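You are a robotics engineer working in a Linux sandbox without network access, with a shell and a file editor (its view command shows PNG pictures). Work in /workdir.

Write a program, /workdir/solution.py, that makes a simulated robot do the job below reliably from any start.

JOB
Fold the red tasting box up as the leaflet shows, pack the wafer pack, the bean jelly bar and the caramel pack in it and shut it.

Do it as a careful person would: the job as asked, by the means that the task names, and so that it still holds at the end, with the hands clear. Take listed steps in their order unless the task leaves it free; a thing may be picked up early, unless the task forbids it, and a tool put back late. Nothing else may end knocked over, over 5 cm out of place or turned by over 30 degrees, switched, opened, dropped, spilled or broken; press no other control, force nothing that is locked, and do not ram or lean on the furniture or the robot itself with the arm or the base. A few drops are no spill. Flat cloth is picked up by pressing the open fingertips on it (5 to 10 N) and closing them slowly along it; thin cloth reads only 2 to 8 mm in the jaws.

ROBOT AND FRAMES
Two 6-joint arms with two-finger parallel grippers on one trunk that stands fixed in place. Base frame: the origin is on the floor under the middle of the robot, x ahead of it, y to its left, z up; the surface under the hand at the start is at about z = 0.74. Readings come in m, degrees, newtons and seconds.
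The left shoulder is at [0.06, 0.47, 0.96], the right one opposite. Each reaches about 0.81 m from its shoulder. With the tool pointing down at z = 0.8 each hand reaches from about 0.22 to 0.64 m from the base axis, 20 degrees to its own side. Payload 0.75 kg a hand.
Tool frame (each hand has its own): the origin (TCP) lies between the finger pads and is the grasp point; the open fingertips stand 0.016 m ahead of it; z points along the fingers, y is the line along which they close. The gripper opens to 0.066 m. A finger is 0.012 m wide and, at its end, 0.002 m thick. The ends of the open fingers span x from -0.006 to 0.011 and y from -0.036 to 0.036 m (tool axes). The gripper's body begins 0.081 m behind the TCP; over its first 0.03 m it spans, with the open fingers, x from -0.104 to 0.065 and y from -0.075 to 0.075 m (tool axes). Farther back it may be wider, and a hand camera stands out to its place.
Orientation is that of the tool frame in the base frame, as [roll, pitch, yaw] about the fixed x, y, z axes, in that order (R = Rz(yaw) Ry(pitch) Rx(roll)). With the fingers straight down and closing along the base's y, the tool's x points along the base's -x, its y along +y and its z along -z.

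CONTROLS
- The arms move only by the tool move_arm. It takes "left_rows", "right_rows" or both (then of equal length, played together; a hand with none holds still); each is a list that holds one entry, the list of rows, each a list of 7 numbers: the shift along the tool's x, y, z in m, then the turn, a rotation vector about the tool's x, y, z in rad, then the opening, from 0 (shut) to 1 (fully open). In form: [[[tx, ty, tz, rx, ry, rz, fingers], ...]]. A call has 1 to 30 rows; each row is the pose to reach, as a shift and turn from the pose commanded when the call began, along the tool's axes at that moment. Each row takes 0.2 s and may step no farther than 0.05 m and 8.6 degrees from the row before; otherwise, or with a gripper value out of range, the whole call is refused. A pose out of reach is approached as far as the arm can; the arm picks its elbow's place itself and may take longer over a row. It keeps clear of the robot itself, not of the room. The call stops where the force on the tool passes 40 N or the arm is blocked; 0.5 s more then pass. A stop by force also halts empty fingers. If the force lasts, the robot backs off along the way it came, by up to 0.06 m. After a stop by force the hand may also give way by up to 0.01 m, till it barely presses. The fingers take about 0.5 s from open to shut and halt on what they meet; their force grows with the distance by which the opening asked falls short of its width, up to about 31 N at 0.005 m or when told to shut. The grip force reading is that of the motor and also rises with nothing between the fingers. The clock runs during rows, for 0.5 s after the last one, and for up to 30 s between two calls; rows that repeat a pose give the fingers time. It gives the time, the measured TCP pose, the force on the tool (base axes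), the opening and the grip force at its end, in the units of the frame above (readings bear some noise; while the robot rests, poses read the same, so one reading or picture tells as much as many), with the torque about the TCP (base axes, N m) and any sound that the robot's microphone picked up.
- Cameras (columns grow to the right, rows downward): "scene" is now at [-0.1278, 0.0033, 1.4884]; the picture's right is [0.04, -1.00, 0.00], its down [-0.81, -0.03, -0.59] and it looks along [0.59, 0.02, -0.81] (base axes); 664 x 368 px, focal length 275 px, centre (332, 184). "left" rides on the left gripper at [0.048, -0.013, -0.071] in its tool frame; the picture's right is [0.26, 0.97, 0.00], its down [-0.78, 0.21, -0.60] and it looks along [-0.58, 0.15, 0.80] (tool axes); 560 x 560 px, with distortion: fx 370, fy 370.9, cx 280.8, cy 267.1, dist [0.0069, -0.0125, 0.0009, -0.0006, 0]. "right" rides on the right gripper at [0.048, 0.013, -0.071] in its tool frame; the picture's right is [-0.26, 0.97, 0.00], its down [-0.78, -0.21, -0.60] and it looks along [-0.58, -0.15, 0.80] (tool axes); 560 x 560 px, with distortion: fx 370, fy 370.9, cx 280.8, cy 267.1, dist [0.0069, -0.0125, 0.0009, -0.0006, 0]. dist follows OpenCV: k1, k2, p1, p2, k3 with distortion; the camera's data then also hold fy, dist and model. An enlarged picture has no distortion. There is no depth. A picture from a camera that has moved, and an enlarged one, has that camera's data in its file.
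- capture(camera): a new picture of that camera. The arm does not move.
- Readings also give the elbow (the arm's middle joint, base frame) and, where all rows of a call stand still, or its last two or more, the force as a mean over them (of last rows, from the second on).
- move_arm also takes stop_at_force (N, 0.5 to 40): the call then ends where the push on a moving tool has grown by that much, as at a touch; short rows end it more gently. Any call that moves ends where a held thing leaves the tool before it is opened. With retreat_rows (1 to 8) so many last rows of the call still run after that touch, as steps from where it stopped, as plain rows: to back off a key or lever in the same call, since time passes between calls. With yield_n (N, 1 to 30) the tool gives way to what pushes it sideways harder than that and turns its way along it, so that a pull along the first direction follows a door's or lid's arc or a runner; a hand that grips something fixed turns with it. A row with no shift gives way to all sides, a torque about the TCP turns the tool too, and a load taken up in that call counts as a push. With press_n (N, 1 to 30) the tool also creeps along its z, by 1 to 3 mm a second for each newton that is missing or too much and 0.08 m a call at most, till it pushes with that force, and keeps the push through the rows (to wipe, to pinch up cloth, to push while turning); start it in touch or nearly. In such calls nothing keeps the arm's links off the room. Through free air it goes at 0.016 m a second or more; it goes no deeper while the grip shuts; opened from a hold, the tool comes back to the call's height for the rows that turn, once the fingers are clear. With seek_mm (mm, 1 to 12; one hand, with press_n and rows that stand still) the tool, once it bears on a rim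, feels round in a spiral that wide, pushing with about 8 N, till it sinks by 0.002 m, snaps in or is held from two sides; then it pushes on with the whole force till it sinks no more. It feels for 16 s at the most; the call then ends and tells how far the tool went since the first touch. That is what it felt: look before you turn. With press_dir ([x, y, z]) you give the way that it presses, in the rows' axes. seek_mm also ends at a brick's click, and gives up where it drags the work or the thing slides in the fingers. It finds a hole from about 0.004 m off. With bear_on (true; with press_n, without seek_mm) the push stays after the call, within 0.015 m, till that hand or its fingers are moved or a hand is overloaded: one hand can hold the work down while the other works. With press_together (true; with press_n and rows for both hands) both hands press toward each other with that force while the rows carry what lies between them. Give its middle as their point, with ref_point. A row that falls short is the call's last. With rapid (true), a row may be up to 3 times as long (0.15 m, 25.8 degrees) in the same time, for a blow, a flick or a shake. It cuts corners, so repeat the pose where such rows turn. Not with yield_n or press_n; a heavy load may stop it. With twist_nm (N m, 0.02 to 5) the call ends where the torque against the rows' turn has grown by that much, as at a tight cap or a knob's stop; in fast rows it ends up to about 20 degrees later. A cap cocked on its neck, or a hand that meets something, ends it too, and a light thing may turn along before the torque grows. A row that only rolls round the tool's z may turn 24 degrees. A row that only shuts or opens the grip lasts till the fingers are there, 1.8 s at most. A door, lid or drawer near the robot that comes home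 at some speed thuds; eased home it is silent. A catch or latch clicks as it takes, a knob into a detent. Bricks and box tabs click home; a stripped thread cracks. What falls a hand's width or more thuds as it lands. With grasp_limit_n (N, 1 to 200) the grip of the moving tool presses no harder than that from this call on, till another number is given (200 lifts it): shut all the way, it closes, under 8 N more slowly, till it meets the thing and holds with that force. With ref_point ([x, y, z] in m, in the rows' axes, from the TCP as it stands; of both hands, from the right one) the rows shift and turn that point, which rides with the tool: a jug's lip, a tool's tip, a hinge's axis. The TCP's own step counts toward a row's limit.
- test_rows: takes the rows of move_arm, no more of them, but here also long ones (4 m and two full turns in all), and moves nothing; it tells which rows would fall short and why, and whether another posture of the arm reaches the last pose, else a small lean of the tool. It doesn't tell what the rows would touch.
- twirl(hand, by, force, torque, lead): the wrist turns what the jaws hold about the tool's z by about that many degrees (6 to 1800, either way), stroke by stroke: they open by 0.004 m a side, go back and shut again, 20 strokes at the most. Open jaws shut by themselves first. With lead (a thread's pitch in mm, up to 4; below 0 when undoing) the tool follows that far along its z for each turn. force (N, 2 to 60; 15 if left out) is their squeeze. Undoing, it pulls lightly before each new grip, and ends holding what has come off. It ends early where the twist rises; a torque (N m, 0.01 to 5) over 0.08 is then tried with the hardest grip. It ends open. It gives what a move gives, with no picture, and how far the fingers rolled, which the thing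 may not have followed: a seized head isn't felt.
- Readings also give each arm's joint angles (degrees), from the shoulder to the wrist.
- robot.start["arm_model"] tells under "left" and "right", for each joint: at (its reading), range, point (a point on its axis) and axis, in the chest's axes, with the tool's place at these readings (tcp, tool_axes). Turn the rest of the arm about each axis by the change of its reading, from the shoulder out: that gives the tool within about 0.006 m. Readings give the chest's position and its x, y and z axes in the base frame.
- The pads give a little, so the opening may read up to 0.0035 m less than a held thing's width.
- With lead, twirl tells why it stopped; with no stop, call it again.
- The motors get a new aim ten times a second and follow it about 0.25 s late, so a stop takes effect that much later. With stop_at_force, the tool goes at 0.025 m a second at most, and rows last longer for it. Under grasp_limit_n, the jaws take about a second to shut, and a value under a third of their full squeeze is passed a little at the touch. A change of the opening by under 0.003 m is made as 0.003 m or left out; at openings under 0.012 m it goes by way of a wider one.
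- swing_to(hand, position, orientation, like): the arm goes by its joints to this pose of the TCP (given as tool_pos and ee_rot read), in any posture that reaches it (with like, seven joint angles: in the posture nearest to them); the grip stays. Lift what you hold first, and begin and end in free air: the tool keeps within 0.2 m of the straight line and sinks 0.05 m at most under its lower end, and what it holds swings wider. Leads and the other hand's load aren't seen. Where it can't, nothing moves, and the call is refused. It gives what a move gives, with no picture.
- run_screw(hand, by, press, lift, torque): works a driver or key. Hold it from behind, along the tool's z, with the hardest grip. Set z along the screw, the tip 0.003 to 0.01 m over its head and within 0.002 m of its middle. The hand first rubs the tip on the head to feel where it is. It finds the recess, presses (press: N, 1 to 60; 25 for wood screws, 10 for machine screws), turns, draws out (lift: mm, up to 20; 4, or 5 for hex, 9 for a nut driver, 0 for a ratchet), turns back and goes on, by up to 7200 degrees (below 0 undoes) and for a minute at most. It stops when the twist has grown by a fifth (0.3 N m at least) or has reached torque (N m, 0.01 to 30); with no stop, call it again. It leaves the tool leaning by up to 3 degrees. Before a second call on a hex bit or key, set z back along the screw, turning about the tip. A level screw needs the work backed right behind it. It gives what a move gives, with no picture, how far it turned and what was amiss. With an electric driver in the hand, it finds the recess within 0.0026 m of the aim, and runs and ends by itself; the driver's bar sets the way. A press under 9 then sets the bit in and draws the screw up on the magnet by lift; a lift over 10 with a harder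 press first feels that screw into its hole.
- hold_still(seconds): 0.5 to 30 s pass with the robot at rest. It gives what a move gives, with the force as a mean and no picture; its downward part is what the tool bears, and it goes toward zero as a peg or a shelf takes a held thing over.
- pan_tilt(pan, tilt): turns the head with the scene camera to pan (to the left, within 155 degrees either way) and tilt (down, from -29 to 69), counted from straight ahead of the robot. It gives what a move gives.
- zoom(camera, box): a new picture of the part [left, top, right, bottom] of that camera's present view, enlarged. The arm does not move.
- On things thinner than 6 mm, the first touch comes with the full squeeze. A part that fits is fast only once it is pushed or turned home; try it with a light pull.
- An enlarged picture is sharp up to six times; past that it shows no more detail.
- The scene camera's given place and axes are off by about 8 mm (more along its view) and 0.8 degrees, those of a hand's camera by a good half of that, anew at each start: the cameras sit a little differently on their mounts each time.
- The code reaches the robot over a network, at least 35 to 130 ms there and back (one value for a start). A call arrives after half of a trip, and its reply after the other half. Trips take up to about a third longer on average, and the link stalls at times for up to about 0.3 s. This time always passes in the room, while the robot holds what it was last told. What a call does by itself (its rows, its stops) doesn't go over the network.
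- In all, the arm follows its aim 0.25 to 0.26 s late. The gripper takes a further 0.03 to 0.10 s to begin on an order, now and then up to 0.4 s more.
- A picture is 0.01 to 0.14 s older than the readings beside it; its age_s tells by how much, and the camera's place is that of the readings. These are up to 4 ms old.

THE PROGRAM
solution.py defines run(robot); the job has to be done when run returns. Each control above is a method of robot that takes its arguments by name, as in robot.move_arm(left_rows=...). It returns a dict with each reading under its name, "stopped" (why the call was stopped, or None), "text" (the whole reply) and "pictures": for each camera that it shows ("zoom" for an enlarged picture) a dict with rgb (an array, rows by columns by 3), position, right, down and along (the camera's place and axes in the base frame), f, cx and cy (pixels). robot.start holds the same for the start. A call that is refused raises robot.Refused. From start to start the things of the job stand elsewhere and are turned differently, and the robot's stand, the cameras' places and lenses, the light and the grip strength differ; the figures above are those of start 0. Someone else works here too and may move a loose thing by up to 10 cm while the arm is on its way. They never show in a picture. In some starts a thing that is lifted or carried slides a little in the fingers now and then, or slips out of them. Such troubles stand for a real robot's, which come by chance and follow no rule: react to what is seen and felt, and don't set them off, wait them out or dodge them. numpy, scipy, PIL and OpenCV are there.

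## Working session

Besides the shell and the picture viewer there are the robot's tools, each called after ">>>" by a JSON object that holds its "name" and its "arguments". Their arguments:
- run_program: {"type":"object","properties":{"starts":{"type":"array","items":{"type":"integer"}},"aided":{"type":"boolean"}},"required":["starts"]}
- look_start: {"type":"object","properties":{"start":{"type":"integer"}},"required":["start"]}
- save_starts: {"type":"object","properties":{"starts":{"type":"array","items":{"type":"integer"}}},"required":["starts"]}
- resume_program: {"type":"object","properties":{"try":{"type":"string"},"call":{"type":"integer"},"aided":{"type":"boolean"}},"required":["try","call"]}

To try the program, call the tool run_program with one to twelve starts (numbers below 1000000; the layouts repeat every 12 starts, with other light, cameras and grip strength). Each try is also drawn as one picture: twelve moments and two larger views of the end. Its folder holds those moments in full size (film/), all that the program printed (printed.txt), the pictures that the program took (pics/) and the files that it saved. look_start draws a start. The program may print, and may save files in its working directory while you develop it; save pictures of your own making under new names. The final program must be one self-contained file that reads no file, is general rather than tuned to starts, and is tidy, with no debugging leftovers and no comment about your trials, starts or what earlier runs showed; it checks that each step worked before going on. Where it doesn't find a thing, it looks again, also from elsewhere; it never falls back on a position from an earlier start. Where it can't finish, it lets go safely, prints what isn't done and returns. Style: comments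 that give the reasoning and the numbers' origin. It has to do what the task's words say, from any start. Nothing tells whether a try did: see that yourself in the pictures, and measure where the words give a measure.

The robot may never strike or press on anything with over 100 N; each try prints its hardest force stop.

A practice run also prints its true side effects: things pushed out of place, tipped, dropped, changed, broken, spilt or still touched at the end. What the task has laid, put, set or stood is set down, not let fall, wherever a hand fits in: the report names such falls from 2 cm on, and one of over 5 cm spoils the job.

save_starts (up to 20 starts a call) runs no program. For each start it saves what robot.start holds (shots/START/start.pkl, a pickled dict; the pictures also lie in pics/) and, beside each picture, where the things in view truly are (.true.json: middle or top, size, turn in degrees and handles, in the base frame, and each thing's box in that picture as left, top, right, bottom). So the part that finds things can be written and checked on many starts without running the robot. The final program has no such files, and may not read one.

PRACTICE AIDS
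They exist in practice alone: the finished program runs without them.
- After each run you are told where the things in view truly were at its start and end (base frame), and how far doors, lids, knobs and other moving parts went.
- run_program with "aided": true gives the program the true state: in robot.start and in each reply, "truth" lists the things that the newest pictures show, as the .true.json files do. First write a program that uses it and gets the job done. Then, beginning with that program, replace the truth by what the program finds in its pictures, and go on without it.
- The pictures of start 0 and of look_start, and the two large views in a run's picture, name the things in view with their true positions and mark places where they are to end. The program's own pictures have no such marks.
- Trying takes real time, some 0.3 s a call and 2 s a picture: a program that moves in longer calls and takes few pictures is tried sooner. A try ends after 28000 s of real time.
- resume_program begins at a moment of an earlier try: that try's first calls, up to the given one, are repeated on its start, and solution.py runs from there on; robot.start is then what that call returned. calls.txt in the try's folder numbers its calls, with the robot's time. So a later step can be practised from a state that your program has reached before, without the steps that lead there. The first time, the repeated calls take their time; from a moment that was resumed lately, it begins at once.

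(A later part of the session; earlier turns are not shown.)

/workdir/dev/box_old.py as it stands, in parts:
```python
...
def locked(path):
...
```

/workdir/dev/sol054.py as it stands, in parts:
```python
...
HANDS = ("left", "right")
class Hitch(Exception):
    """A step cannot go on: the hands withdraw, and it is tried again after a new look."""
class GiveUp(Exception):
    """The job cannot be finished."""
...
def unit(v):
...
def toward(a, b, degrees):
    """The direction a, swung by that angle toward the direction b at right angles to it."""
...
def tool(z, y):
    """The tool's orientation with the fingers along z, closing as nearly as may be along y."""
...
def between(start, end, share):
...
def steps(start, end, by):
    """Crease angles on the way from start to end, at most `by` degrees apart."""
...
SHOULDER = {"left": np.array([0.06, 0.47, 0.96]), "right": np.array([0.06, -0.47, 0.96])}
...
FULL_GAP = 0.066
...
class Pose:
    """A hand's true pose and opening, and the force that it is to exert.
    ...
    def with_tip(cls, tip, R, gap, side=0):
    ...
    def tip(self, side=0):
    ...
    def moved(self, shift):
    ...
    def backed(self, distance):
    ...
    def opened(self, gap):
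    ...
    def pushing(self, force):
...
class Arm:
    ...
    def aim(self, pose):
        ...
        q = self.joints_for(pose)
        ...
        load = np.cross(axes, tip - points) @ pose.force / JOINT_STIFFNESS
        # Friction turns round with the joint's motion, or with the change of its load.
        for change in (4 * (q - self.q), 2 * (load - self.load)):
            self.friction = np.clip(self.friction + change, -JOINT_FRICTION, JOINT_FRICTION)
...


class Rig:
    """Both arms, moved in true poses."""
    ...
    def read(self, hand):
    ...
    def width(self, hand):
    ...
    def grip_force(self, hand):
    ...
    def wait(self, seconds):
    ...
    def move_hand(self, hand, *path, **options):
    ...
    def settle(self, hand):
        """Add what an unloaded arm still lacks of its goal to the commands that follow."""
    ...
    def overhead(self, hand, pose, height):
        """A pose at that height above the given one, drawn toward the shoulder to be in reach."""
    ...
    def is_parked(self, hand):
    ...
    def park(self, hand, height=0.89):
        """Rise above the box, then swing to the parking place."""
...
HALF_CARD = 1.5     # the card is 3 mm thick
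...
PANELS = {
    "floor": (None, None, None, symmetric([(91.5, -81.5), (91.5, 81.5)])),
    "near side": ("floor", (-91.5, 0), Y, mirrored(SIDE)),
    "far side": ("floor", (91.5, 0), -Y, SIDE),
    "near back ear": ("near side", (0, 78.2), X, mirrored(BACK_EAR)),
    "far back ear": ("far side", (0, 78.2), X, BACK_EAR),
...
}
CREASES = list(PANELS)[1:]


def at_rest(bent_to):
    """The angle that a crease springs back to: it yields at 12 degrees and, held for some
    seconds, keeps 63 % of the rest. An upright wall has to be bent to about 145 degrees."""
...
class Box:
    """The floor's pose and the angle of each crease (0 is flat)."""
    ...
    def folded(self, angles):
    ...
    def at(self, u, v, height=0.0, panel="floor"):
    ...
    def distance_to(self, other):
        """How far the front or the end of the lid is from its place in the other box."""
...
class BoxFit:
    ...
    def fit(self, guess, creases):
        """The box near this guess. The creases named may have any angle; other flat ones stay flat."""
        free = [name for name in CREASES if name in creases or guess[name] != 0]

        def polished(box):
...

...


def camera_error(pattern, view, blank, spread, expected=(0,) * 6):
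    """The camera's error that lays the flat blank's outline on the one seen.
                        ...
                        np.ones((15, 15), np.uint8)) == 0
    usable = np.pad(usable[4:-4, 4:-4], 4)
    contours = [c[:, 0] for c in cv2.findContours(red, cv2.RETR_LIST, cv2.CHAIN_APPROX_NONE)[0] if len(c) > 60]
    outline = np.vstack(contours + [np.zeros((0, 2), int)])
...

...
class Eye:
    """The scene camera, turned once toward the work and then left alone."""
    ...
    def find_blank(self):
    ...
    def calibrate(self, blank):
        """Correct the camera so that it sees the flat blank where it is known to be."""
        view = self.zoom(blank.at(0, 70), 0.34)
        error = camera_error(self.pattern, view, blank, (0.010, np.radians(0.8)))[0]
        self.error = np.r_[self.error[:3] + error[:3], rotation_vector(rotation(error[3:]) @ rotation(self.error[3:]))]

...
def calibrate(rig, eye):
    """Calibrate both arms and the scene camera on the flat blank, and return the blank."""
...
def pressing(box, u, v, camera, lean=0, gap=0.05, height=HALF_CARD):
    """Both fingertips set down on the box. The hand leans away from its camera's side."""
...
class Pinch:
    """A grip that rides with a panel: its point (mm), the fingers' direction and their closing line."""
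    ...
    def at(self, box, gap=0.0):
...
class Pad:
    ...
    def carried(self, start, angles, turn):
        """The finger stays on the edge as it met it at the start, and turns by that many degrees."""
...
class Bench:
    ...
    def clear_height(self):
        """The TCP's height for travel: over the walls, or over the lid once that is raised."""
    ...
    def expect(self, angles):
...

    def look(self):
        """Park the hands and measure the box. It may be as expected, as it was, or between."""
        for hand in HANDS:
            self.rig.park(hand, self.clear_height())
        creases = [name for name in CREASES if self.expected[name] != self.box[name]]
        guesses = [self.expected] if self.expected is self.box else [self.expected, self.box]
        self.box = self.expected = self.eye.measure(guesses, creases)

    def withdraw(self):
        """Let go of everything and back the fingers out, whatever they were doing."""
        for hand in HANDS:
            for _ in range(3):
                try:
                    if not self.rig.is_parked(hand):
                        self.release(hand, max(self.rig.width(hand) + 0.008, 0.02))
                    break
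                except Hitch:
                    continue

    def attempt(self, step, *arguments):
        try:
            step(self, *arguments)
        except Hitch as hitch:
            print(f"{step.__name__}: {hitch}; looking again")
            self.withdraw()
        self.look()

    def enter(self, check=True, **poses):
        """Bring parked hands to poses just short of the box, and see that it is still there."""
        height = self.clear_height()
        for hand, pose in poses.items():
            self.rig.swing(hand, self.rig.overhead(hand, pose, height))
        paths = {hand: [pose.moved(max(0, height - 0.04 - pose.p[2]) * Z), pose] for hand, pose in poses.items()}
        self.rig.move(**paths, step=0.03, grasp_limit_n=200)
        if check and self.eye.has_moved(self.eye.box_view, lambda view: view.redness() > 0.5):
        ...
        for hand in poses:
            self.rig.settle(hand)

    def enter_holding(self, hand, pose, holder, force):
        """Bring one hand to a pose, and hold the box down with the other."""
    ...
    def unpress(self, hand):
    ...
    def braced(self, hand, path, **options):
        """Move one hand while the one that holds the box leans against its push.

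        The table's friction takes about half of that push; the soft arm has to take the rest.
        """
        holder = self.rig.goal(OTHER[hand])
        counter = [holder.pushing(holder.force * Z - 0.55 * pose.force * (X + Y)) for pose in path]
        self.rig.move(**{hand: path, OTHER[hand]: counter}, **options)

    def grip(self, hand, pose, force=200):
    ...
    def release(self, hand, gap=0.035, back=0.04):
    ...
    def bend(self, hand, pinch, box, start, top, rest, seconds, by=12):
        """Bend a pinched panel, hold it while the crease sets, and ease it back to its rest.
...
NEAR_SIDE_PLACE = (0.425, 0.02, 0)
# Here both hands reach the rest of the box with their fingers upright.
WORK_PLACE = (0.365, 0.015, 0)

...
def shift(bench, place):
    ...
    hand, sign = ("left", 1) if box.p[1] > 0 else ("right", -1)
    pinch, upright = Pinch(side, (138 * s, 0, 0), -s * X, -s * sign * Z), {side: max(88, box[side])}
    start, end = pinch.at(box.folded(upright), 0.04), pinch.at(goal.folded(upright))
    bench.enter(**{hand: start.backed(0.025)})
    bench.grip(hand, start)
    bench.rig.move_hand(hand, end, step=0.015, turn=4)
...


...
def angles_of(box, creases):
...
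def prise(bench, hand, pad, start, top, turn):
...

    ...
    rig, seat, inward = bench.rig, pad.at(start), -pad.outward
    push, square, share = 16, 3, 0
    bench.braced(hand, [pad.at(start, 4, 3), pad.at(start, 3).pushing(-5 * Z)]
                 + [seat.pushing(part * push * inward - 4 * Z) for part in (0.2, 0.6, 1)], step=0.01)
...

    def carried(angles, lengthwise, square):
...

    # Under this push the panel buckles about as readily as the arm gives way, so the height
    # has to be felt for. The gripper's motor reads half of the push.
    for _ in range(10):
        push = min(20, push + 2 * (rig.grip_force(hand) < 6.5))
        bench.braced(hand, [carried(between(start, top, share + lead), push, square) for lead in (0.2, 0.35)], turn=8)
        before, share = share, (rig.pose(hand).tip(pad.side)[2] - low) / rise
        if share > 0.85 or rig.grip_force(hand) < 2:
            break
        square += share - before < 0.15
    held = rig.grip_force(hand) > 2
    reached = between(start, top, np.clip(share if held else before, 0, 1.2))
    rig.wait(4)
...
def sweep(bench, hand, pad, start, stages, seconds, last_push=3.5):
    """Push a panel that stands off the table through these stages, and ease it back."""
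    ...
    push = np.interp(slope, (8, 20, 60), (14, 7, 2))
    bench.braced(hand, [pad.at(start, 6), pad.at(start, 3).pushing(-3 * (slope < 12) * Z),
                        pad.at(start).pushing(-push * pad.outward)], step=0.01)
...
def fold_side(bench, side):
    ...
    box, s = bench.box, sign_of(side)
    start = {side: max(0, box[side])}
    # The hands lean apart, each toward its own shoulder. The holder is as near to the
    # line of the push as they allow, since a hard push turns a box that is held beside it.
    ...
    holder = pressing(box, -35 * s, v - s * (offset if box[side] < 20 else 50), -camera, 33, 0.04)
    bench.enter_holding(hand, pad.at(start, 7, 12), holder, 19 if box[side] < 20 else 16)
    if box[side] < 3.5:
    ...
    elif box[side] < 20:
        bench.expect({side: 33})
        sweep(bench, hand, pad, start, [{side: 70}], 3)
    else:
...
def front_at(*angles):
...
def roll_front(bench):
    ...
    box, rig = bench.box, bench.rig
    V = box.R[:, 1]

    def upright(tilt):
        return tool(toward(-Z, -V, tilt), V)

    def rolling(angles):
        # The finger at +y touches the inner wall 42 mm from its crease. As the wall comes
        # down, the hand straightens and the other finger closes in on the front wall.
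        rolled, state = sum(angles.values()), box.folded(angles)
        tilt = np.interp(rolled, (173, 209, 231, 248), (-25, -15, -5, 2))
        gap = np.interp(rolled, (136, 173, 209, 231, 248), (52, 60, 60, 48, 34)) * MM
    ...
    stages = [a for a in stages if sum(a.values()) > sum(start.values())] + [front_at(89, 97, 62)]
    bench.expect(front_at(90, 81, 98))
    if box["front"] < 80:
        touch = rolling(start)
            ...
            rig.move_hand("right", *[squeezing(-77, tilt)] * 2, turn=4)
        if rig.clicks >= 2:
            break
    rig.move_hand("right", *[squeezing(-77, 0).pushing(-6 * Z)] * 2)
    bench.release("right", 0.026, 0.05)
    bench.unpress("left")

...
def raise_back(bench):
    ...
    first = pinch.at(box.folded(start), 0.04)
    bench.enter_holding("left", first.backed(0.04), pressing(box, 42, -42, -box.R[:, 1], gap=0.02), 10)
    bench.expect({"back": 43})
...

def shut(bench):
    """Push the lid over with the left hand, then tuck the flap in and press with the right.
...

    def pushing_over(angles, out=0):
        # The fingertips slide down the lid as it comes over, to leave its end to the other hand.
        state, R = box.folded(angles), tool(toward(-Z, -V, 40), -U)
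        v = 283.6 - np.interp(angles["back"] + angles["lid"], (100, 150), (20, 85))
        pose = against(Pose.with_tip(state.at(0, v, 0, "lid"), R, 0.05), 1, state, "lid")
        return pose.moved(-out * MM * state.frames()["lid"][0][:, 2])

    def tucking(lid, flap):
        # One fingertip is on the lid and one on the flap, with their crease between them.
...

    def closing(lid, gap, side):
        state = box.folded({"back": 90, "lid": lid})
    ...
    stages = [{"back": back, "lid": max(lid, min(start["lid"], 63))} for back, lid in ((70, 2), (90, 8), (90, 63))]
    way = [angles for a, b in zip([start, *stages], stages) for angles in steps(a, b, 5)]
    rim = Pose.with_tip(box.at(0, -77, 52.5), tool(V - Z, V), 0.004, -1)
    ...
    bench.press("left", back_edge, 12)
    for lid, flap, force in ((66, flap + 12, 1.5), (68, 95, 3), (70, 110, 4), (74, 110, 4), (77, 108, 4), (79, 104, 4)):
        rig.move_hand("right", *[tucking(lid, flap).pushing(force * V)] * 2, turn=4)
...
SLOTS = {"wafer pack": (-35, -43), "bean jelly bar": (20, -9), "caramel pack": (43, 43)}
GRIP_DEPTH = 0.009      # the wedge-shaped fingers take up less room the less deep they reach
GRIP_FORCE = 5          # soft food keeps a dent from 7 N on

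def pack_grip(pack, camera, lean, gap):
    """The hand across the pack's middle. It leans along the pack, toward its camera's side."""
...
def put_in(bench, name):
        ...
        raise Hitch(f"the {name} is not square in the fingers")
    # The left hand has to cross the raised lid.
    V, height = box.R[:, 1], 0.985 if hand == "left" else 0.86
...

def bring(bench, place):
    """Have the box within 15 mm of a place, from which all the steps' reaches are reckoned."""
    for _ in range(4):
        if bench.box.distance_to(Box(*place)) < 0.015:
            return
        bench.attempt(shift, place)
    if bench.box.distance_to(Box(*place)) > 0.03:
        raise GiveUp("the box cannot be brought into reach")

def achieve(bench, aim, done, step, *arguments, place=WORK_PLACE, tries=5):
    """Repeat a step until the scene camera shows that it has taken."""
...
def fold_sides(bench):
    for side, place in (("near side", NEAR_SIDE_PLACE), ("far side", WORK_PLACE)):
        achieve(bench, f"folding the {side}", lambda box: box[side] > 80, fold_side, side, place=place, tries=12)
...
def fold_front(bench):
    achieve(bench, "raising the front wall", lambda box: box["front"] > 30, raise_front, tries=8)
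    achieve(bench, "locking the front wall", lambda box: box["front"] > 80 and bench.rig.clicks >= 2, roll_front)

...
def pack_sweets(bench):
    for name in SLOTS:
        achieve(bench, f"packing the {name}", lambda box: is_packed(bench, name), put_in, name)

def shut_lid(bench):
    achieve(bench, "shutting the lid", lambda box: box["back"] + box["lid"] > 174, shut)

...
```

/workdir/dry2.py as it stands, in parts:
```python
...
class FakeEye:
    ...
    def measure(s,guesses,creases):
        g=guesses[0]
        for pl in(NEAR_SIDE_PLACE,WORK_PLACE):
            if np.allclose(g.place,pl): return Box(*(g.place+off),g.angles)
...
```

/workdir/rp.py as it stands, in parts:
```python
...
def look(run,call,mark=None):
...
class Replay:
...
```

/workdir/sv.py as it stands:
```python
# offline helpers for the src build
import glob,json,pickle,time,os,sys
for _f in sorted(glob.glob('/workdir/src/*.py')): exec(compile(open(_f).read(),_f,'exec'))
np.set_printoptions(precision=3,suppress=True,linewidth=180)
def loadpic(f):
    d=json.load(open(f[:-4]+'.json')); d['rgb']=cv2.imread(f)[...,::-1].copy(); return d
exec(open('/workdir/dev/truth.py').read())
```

View /tmp/m.png

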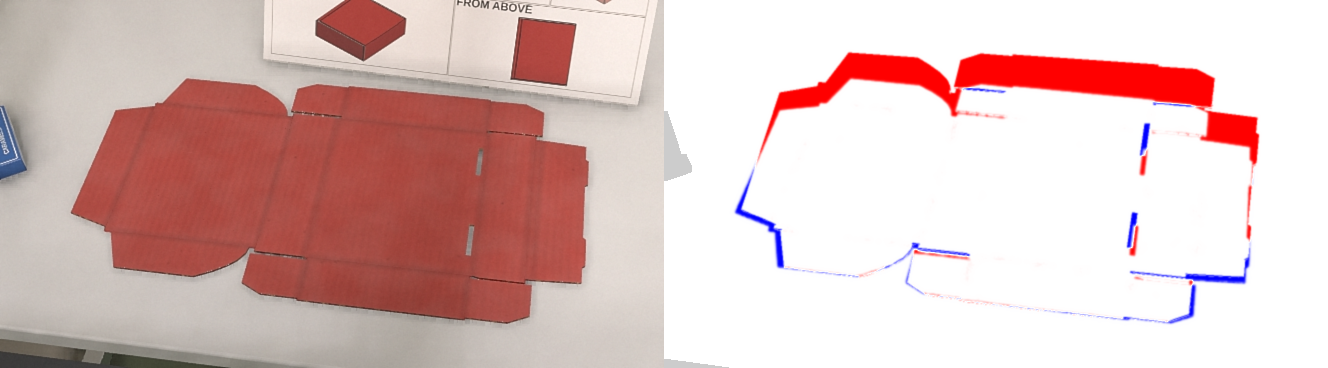

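```bash
cd /workdir && python3 - <<'E'
def sub(p,*pairs):
    s=open(p).read()
    for a,b in zip(pairs[::2],pairs[1::2]):
        if isinstance(a,tuple):
            i=s.index(a[0]); j=s.index(a[1],i) if a[1] else len(s); s=s[:i]+b+s[j:]
        else:
            assert a in s,(p,a); s=s.replace(a,b)
    open(p,'w').write(s)
open('ed.py','w').write('''def sub(p,*pairs):
    p=p if '/' in p else __import__('glob').glob('/workdir/src/'+p+'*')[0]; s=open(p).read()
    for a,b in zip(pairs[::2],pairs[1::2]):
        if isinstance(a,tuple):
            i=s.index(a[0]); j=s.index(a[1],i) if a[1] else len(s); s=s[:i]+b+s[j:]
        else:
            assert a in s,(p,a); s=s.replace(a,b)
    open(p,'w').write(s)
''')
from ed import sub
sub('10','''        # Friction turns round with the joint's motion, or with the change of its load.
        for change in (4 * (q - self.q), 2 * (load - self.load)):''','''        # Friction opposes a joint's motion; in a joint that stands still, a change of its load.
        for change in (2 * (load - self.load), 4 * (q - self.q)):''')
sub('50',
'    push, square, share = 16, 3, 0\n','    push, square, share, goal = 16, 3.5, 0, 0.75\n',
('    # Under this push the panel buckles','    held = rig.grip_force(hand) > 2'),'''    # Under this push the panel buckles about as readily as the arm gives way, so the height
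    # has to be felt for, and briskly, as the tip creeps. The gripper reads half of the push.
    for _ in range(5):
        push = min(20, push + 2 * (rig.grip_force(hand) < 6.5))
        bench.braced(hand, [carried(between(start, top, goal), push, square)], step=0.007, turn=8)
        before, share = share, (rig.pose(hand).tip(pad.side)[2] - low) / rise
        if share > 0.82 or rig.grip_force(hand) < 2:
            break
        square += np.clip(6 * (goal - share - 0.15), 0, 2.5)
        goal = max(goal, share + 0.35)
''',
"[pad.at(start, 6), pad.at(start, 3).pushing(-3 * (slope < 12) * Z),","[pad.at(start, 10), pad.at(start, 3).pushing(-3 * (slope < 12) * Z),",
"    start = {side: max(0, box[side])}\n",'''    # The scene camera cannot tell 25 from 50 degrees on the far side; starting low suits both.
    start = {side: box[side] if box[side] > 65 else np.clip(box[side], 0, 22)}
''',
"pad.at(start, 7, 12), holder, 19 if box[side] < 20 else 16)","pad.at(start, 10, 12), holder, 21 if box[side] < 20 else 16)",
'''        bench.expect({side: 33})
        sweep(bench, hand, pad, start, [{side: 70}], 3)''','''        bench.expect({side: 36})
        sweep(bench, hand, pad, start, [{side: 83}], 3)''',
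'''    bench.expect(front_at(90, 81, 98))
    if box["front"] < 80:''','''    bench.expect(front_at(60, 50, 40))
    if box["front"] < 80:''',
'''    bench.release("right", 0.026, 0.05)
''','''    if rig.clicks >= 2:
        bench.box = bench.expected = box.folded(LOCKED_TRAY)
    bench.release("right", 0.026, 0.05)
''',
('    bench.enter_holding("left", first.backed(0.04), pressing(box, 42','def shut('),'''    # The right hand holds the front wall, well off to the side where the left does not come.
    wall = Pinch("floor", (50, -78, 36), toward(-Z, -X, 10), Y).at(box, 0.03)
    bench.enter(left=first.backed(0.04), right=wall.backed(0.04))
    bench.expect({"back": 40})
    bench.grip("right", wall)
    bench.grip("left", first)
    bench.bend("left", pinch, box, start, top, rest, 10, by=6)
    bench.release("left", back=0.05)
    bench.release("right")


''',
'''    def pushing_over(angles, out=0):
        # The fingertips slide down the lid as it comes over, to leave its end to the other hand.
        state, R = box.folded(angles), tool(toward(-Z, -V, 40), -U)
        v = 283.6 - np.interp(angles["back"] + angles["lid"], (100, 150), (20, 85))
''','''    def pushing_over(angles, out=0):
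        # The fingertips slide down the lid as it comes over, to leave its end to the other hand.
        state, R = box.folded(angles), tool(toward(-Z, -V, 40), -U)
        v = np.interp(angles["back"] + angles["lid"], (100, 150), (264, 199))
        if sprung and angles["back"] < 90:
            # Its wings lie on the back ears, and ride over them only if it is pushed at the hinge.
            v = 140
''',
('    def closing(lid, gap, side):','    way = [angles for a, b in zip([start, *stages], stages) for angles in steps(a, b, 5)]'),'''    def closing(lid, tilt, gap):
        # The lower finger swings clear of the flap and of the front wall.
        state = box.folded({"back": 90, "lid": lid})
        return Pose.with_tip(state.at(0, 271, -HALF_CARD, "lid"), tool(toward(-Z, V, tilt), V), gap, 1)

    # The lid's crease gives way only once the back wall stands against its ears.
    start, flap, sprung = angles_of(box, ("back", "lid")), min(box["flap"], 85), box["lid"] > 25
    stages = [{"back": 89, "lid": min(start["lid"], 48)}, {"back": 90, "lid": max(8, min(start["lid"], 50))},
              {"back": 90, "lid": 63}]
''',
('    for lid, flap, force in ((66, flap + 12',None),'''    for lid, flap, force in ((66, flap + 12, 1.5), (68, 95, 2.5), (70, 110, 3), (74, 110, 3), (79, 106, 3)):
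        rig.move_hand("right", *[tucking(lid, flap).pushing(force * V)] * 2, turn=4)
    for pose, force in ((closing(82, 35, 0.028), 1.5), (closing(85, 15, 0.045), 3),
                        (closing(90, 15, 0.045), 5), (closing(91, 15, 0.045), 9)):
        rig.move_hand("right", *[pose.pushing(-force * Z)] * 2, turn=5)
    rig.wait(20)
    bench.unpress("left")
    bench.unpress("right")
''',
'''    pinch, upright = Pinch(side, (138 * s, 0, 0), -s * X, -s * sign * Z), {side: max(88, box[side])}
''','''    pinch, upright = Pinch(side, (138 * s, 0, 0), -s * X, -s * sign * Z), {side: max(88, box[side])}
    if box["lid"] > 25:
        hand, pinch = "right", Pinch("floor", (0, -78, 44), -Z, Y)
''')
sub('20','CREASES = list(PANELS)[1:]\n','''CREASES = list(PANELS)[1:]
# The angles that the front wall, once its tabs are home, holds these creases at.
LOCKED_TRAY = {"near side": 89.5, "far side": 89.5, "near front ear": 89.5, "far front ear": 89.5,
               "front": 89.5, "rim": 80.5, "inner": 98.5}
''')
sub('30',
'''        """The box near this guess. The creases named may have any angle; other flat ones stay flat."""
        free = [name for name in CREASES if name in creases or guess[name] != 0]
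''','''        """The box near this guess. The creases named may have any angle; others stay flat or locked."""
        free = [name for name in CREASES if name in creases or guess[name] not in (0, LOCKED_TRAY.get(name))]
''',
'''    usable = np.pad(usable[4:-4, 4:-4], 4)
''','''    # Small red patches are the leaflet's drawings.
    _, labels, stats, _ = cv2.connectedComponentsWithStats(red)
    areas = stats[:, cv2.CC_STAT_AREA]
    small = (areas < 0.25 * areas[1:].max(initial=0))[labels] & (red > 0)
    usable = np.pad((usable & ~ndimage.binary_dilation(small, iterations=2))[4:-4, 4:-4], 4)
''',
'''        error = camera_error(self.pattern, view, blank, (0.010, np.radians(0.8)))[0]
''','''        error, _, misfit = camera_error(self.pattern, view, blank, (0.010, np.radians(0.8)))
        if misfit > 1.3:
            raise Hitch("the scene camera's picture does not match the blank")
''')
sub('45',
('    def look(self):','    def enter(self'),'''    def look(self):
        """Measure the box. It may be as expected, as it was, or between."""
        creases = [name for name in CREASES if self.expected[name] != self.box[name]]
        guesses = [self.expected] if self.expected is self.box else [self.expected, self.box]
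        self.box = self.expected = self.eye.measure(guesses, creases)

    def withdraw(self):
        """Let go of everything and get the hands out, whatever they were doing."""
        rig = self.rig
        for way_out in range(6):
            for hand in [hand for hand in HANDS if not rig.is_parked(hand)]:
                pose = rig.goal(hand).pushing(0)
                free = pose.opened(np.clip(rig.width(hand) + 0.008, 0.02, FULL_GAP))
                # Along the fingers first; where the other arm is in the way, homeward or up.
                direction = (-pose.R[:, 2], unit(SHOULDER[hand] - pose.p), Z)[way_out % 3]
                try:
                    rig.move_hand(hand, pose, free, free.moved(0.04 * direction))
                    rig.park(hand, self.clear_height())
                except Hitch:
                    continue
        if not all(rig.is_parked(hand) for hand in HANDS):
            raise GiveUp("the hands cannot be withdrawn")

    def attempt(self, step, *arguments):
        try:
            step(self, *arguments)
            for hand in HANDS:
                self.rig.park(hand, self.clear_height())
        except Hitch as hitch:
            print(f"{step.__name__}: {hitch}; looking again")
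            self.withdraw()
        self.look()

''',
"holder.force * Z - 0.55 * pose.force","holder.force * Z - 0.42 * pose.force",
"The table's friction takes about half of that push; the soft arm has to take the rest.","The table's friction takes over half of that push; the soft arm has to take the rest.")
sub('70',
'''def bring(bench, place):
    """Have the box within 15 mm of a place, from which all the steps' reaches are reckoned."""
    for _ in range(4):
        if bench.box.distance_to(Box(*place)) < 0.015:
            return
        bench.attempt(shift, place)
    if bench.box.distance_to(Box(*place)) > 0.03:''','''def bring(bench, place, slack):
    """Have the box near a place, from which all the steps' reaches are reckoned."""
    for _ in range(4):
        if bench.box.distance_to(Box(*place)) < slack:
            return
        bench.attempt(shift, place)
    if bench.box.distance_to(Box(*place)) > 2 * slack:''',
"place=WORK_PLACE, tries=5):","place=WORK_PLACE, slack=0.018, tries=5):","bring(bench, place)\n","bring(bench, place, slack)\n",
"put_in, name)","put_in, name, slack=0.03)","> 174, shut)","> 174, shut, slack=0.03)",
'lambda box: box["front"] > 80 and bench.rig.clicks >= 2','lambda box: box["front"] > 80 and bench.rig.clicks >= 2')
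sub('60',"GRIP_FORCE = 5 ","GRIP_FORCE = 4.5",
('    # The left hand has to cross the raised lid.','    rig.settle(hand)\n    rig.move_hand(hand, lowered.moved(0.07'),'''    V = box.R[:, 1]
    lowered, slid = (pack_grip(replace(pack, foot=box.at(u, 3, HALF_CARD)), V if hand == "left" else -V, lean, 0)
                     for u in SLOTS[name])
    lifted = grip.opened(0).moved(0.03 * Z)
    rig.move_hand(hand, lifted, step=0.01)
    # The pack stays low over the table; the left hand takes it round the far side of the raised lid.
    way = [(150, 330, 115), (150, 60, 115)] if hand == "left" else [(0, -170, 85)]
    rig.move_hand(hand, rig.overhead(hand, lifted, box.at(*way[0])[2]),
                  *(replace(lowered, p=box.at(*point)) for point in way), lowered.moved(0.07 * Z))
''')
E
sed -i 's/^def set_up(rig):\n    _absorb/&/' dev/spy.py; ./mk2 && for s in 5 7 2; do python3 dry2.py $s | tail -n +3; done
python3 - <<'E'
exec(open('/workdir/rp.py').read())
R=Replay('054_start2'); rig=Rig(R)
for h in HANDS: rig.park(h)
eye=Eye(rig); b=eye.find_blank(); eye.calibrate(b); print(eye.error)
E
```

```text
1810 lines
fold_ear near front ear {'CMDplate': 17} rJ6=166
overbend_wing near wing {'CMDplate': 7} 
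raise_back {'JUMP left': (array([-35.,  10., 139., -74.,  28., 122.]), array([-39.,   8., 136., -54.,  26.,  98.]))} lJ5=117 lJ6=169
put_in caramel pack {'lean l': 3} 
The box is folded, packed and shut.
calls 327 rows 1667
fold_ear near front ear {'CMDplate': 17} rJ6=166
overbend_wing near wing {'CMDplate': 7} 
raise_back {'JUMP left': (array([-35.,  10., 139., -74.,  28., 122.]), array([-39.,   8., 136., -54.,  26.,  98.]))} lJ5=117 lJ6=169
put_in wafer pack {'lean r': 5, 'JUMP right': (array([ 31.,  39.,  84., -19.,   9.,  22.]), array([ 31.,  36.,  89.,  11.,   6., -12.])), 'r.camera:fr': 1, 'r.camera:rim': 1, 'r.camera:nf': 5, 'r.came
put_in caramel pack {'lean l': 3} 
The box is folded, packed and shut.
calls 327 rows 1676
fold_ear near front ear {'CMDplate': 17} rJ6=166
overbend_wing near wing {'CMDplate': 7} 
raise_back {'JUMP left': (array([-35.,  10., 139., -74.,  28., 122.]), array([-39.,   8., 136., -54.,  26.,  98.]))} lJ5=117 lJ6=169
put_in caramel pack {'lean l': 3} 
The box is folded, packed and shut.
calls 327 rows 1684
[-0.    -0.006 -0.001  0.005 -0.001  0.003]
```

```bash
cd /workdir && python3 - <<'E'
from ed import sub
sub('50','''# Here both hands reach the rest of the box with their fingers upright.
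WORK_PLACE = (0.365, 0.015, 0)''','''# The left arm has to be bent at the far side, or its joints' friction swamps the feel.
FAR_SIDE_PLACE = (0.355, 0.04, 0)
# Here both hands reach the rest of the box with their fingers upright.
WORK_PLACE = (0.376, 0.015, 0)''')
sub('70','("far side", WORK_PLACE)','("far side", FAR_SIDE_PLACE)',"slack=0.018","slack=0.016")
sub('./dry2.py',"for pl in(NEAR_SIDE_PLACE,WORK_PLACE)","for pl in(NEAR_SIDE_PLACE,FAR_SIDE_PLACE,WORK_PLACE)")
E
for o in "0 0 0" "12 8 0" "-12 -8 0" "0 0 3.4"; do echo "-- $o"; python3 dry2.py 5 $o | cut -c1-130; done
```

```text
-- 0 0 0
fold_ear near back ear {'CMDplate': 18, 'hands': 11} lJ6=-160
fold_ear near front ear {} rJ6=165
overbend_wing near wing {'CMDplate': 16} 
raise_back {} lJ5=118 lJ6=167
put_in caramel pack {'lean l': 5} 
The box is folded, packed and shut.
calls 336 rows 1684
-- 12 8 0
fold_ear near back ear {'hands': 11} 
fold_ear near front ear {} rJ6=164
overbend_wing near wing {'lean r': 1} 
overbend_wing far wing {'lean r': 1} 
raise_back {'lean r': 2} lJ5=117 lJ6=165 rJ5=111
put_in bean jelly bar {'lean r': 3} 
put_in caramel pack {'lean l': 6} 
The box is folded, packed and shut.
calls 336 rows 1687
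-- -12 -8 0
fold_side near side {'CMDplate': 16} 
fold_side near side {'CMDplate': 17} 
shift (0.376, 0.015, 0) {'lean l': 6} 
fold_ear near back ear {'CMDplate': 18, 'hands': 11} lJ6=-162
fold_ear near front ear {'CMDplate': 17} rJ6=166
overbend_wing near wing {'CMDplate': 7, 'plate l': 5} 
raise_back {'JUMP left': (array([-36.,  10., 138., -74.,  27., 121.]), array([-40.,   8., 135., -53.,  26.,  96.]))} lJ5=119 lJ6=1
put_in caramel pack {'lean l': 4} 
The box is folded, packed and shut.
calls 336 rows 1685
-- 0 0 3.4
fold_ear near back ear {'CMDplate': 18, 'hands': 11} lJ6=-165
fold_ear near front ear {} rJ6=161
overbend_wing near wing {'CMDplate': 7, 'plate l': 3} 
raise_back {'CMDplate': 14, 'JUMP left': (array([-37.,  10., 140., -78.,  25., 121.]), array([-40.,   8., 136., -54.,  24.,  94.])
put_in caramel pack {'lean l': 3} lJ3=23
The box is folded, packed and shut.
calls 336 rows 1683
```

```bash
cd /workdir && wc -l src/* && cat mk2
```

```text
   74 src/00_head.py
  302 src/10_arm.py
   95 src/20_box.py
  426 src/30_sight.py
  121 src/40_calib.py
  180 src/45_bench.py
  370 src/50_fold.py
   75 src/60_pack.py
   83 src/70_run.py
 1726 total
#!/usr/bin/env python3
"""mk2 final | mk2 [stages=a-b] [resume=RUN:CALL] [extra.py ...]"""
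import sys,glob,pickle,py_compile
a=sys.argv[1:]; src=''.join(open(f).read() for f in sorted(glob.glob('/workdir/src/*.py')))
if a!=['final']:
    src+=''.join(open('/workdir/dev/'+f).read() for f in ['truth.py','spy.py'])
    for x in a:
        if x.startswith('stages='): src+=f"ONLY={tuple(map(int,x[7:].split('-')))}\n"
        elif x.startswith('resume='):
            run,n=x[7:].split(':'); M=pickle.load(open(glob.glob(f'/workdir/runs/{run}*')[0]+'/marks.pkl','rb'))
            src+=f"RESUME={dict(M[int(n)],n=int(n))}\n"
        else: src+=open('/workdir/dev/'+x).read()
open('/workdir/solution.py','w').write(src); py_compile.compile('/workdir/solution.py',doraise=True); print(src.count('\n'),'lines')
```

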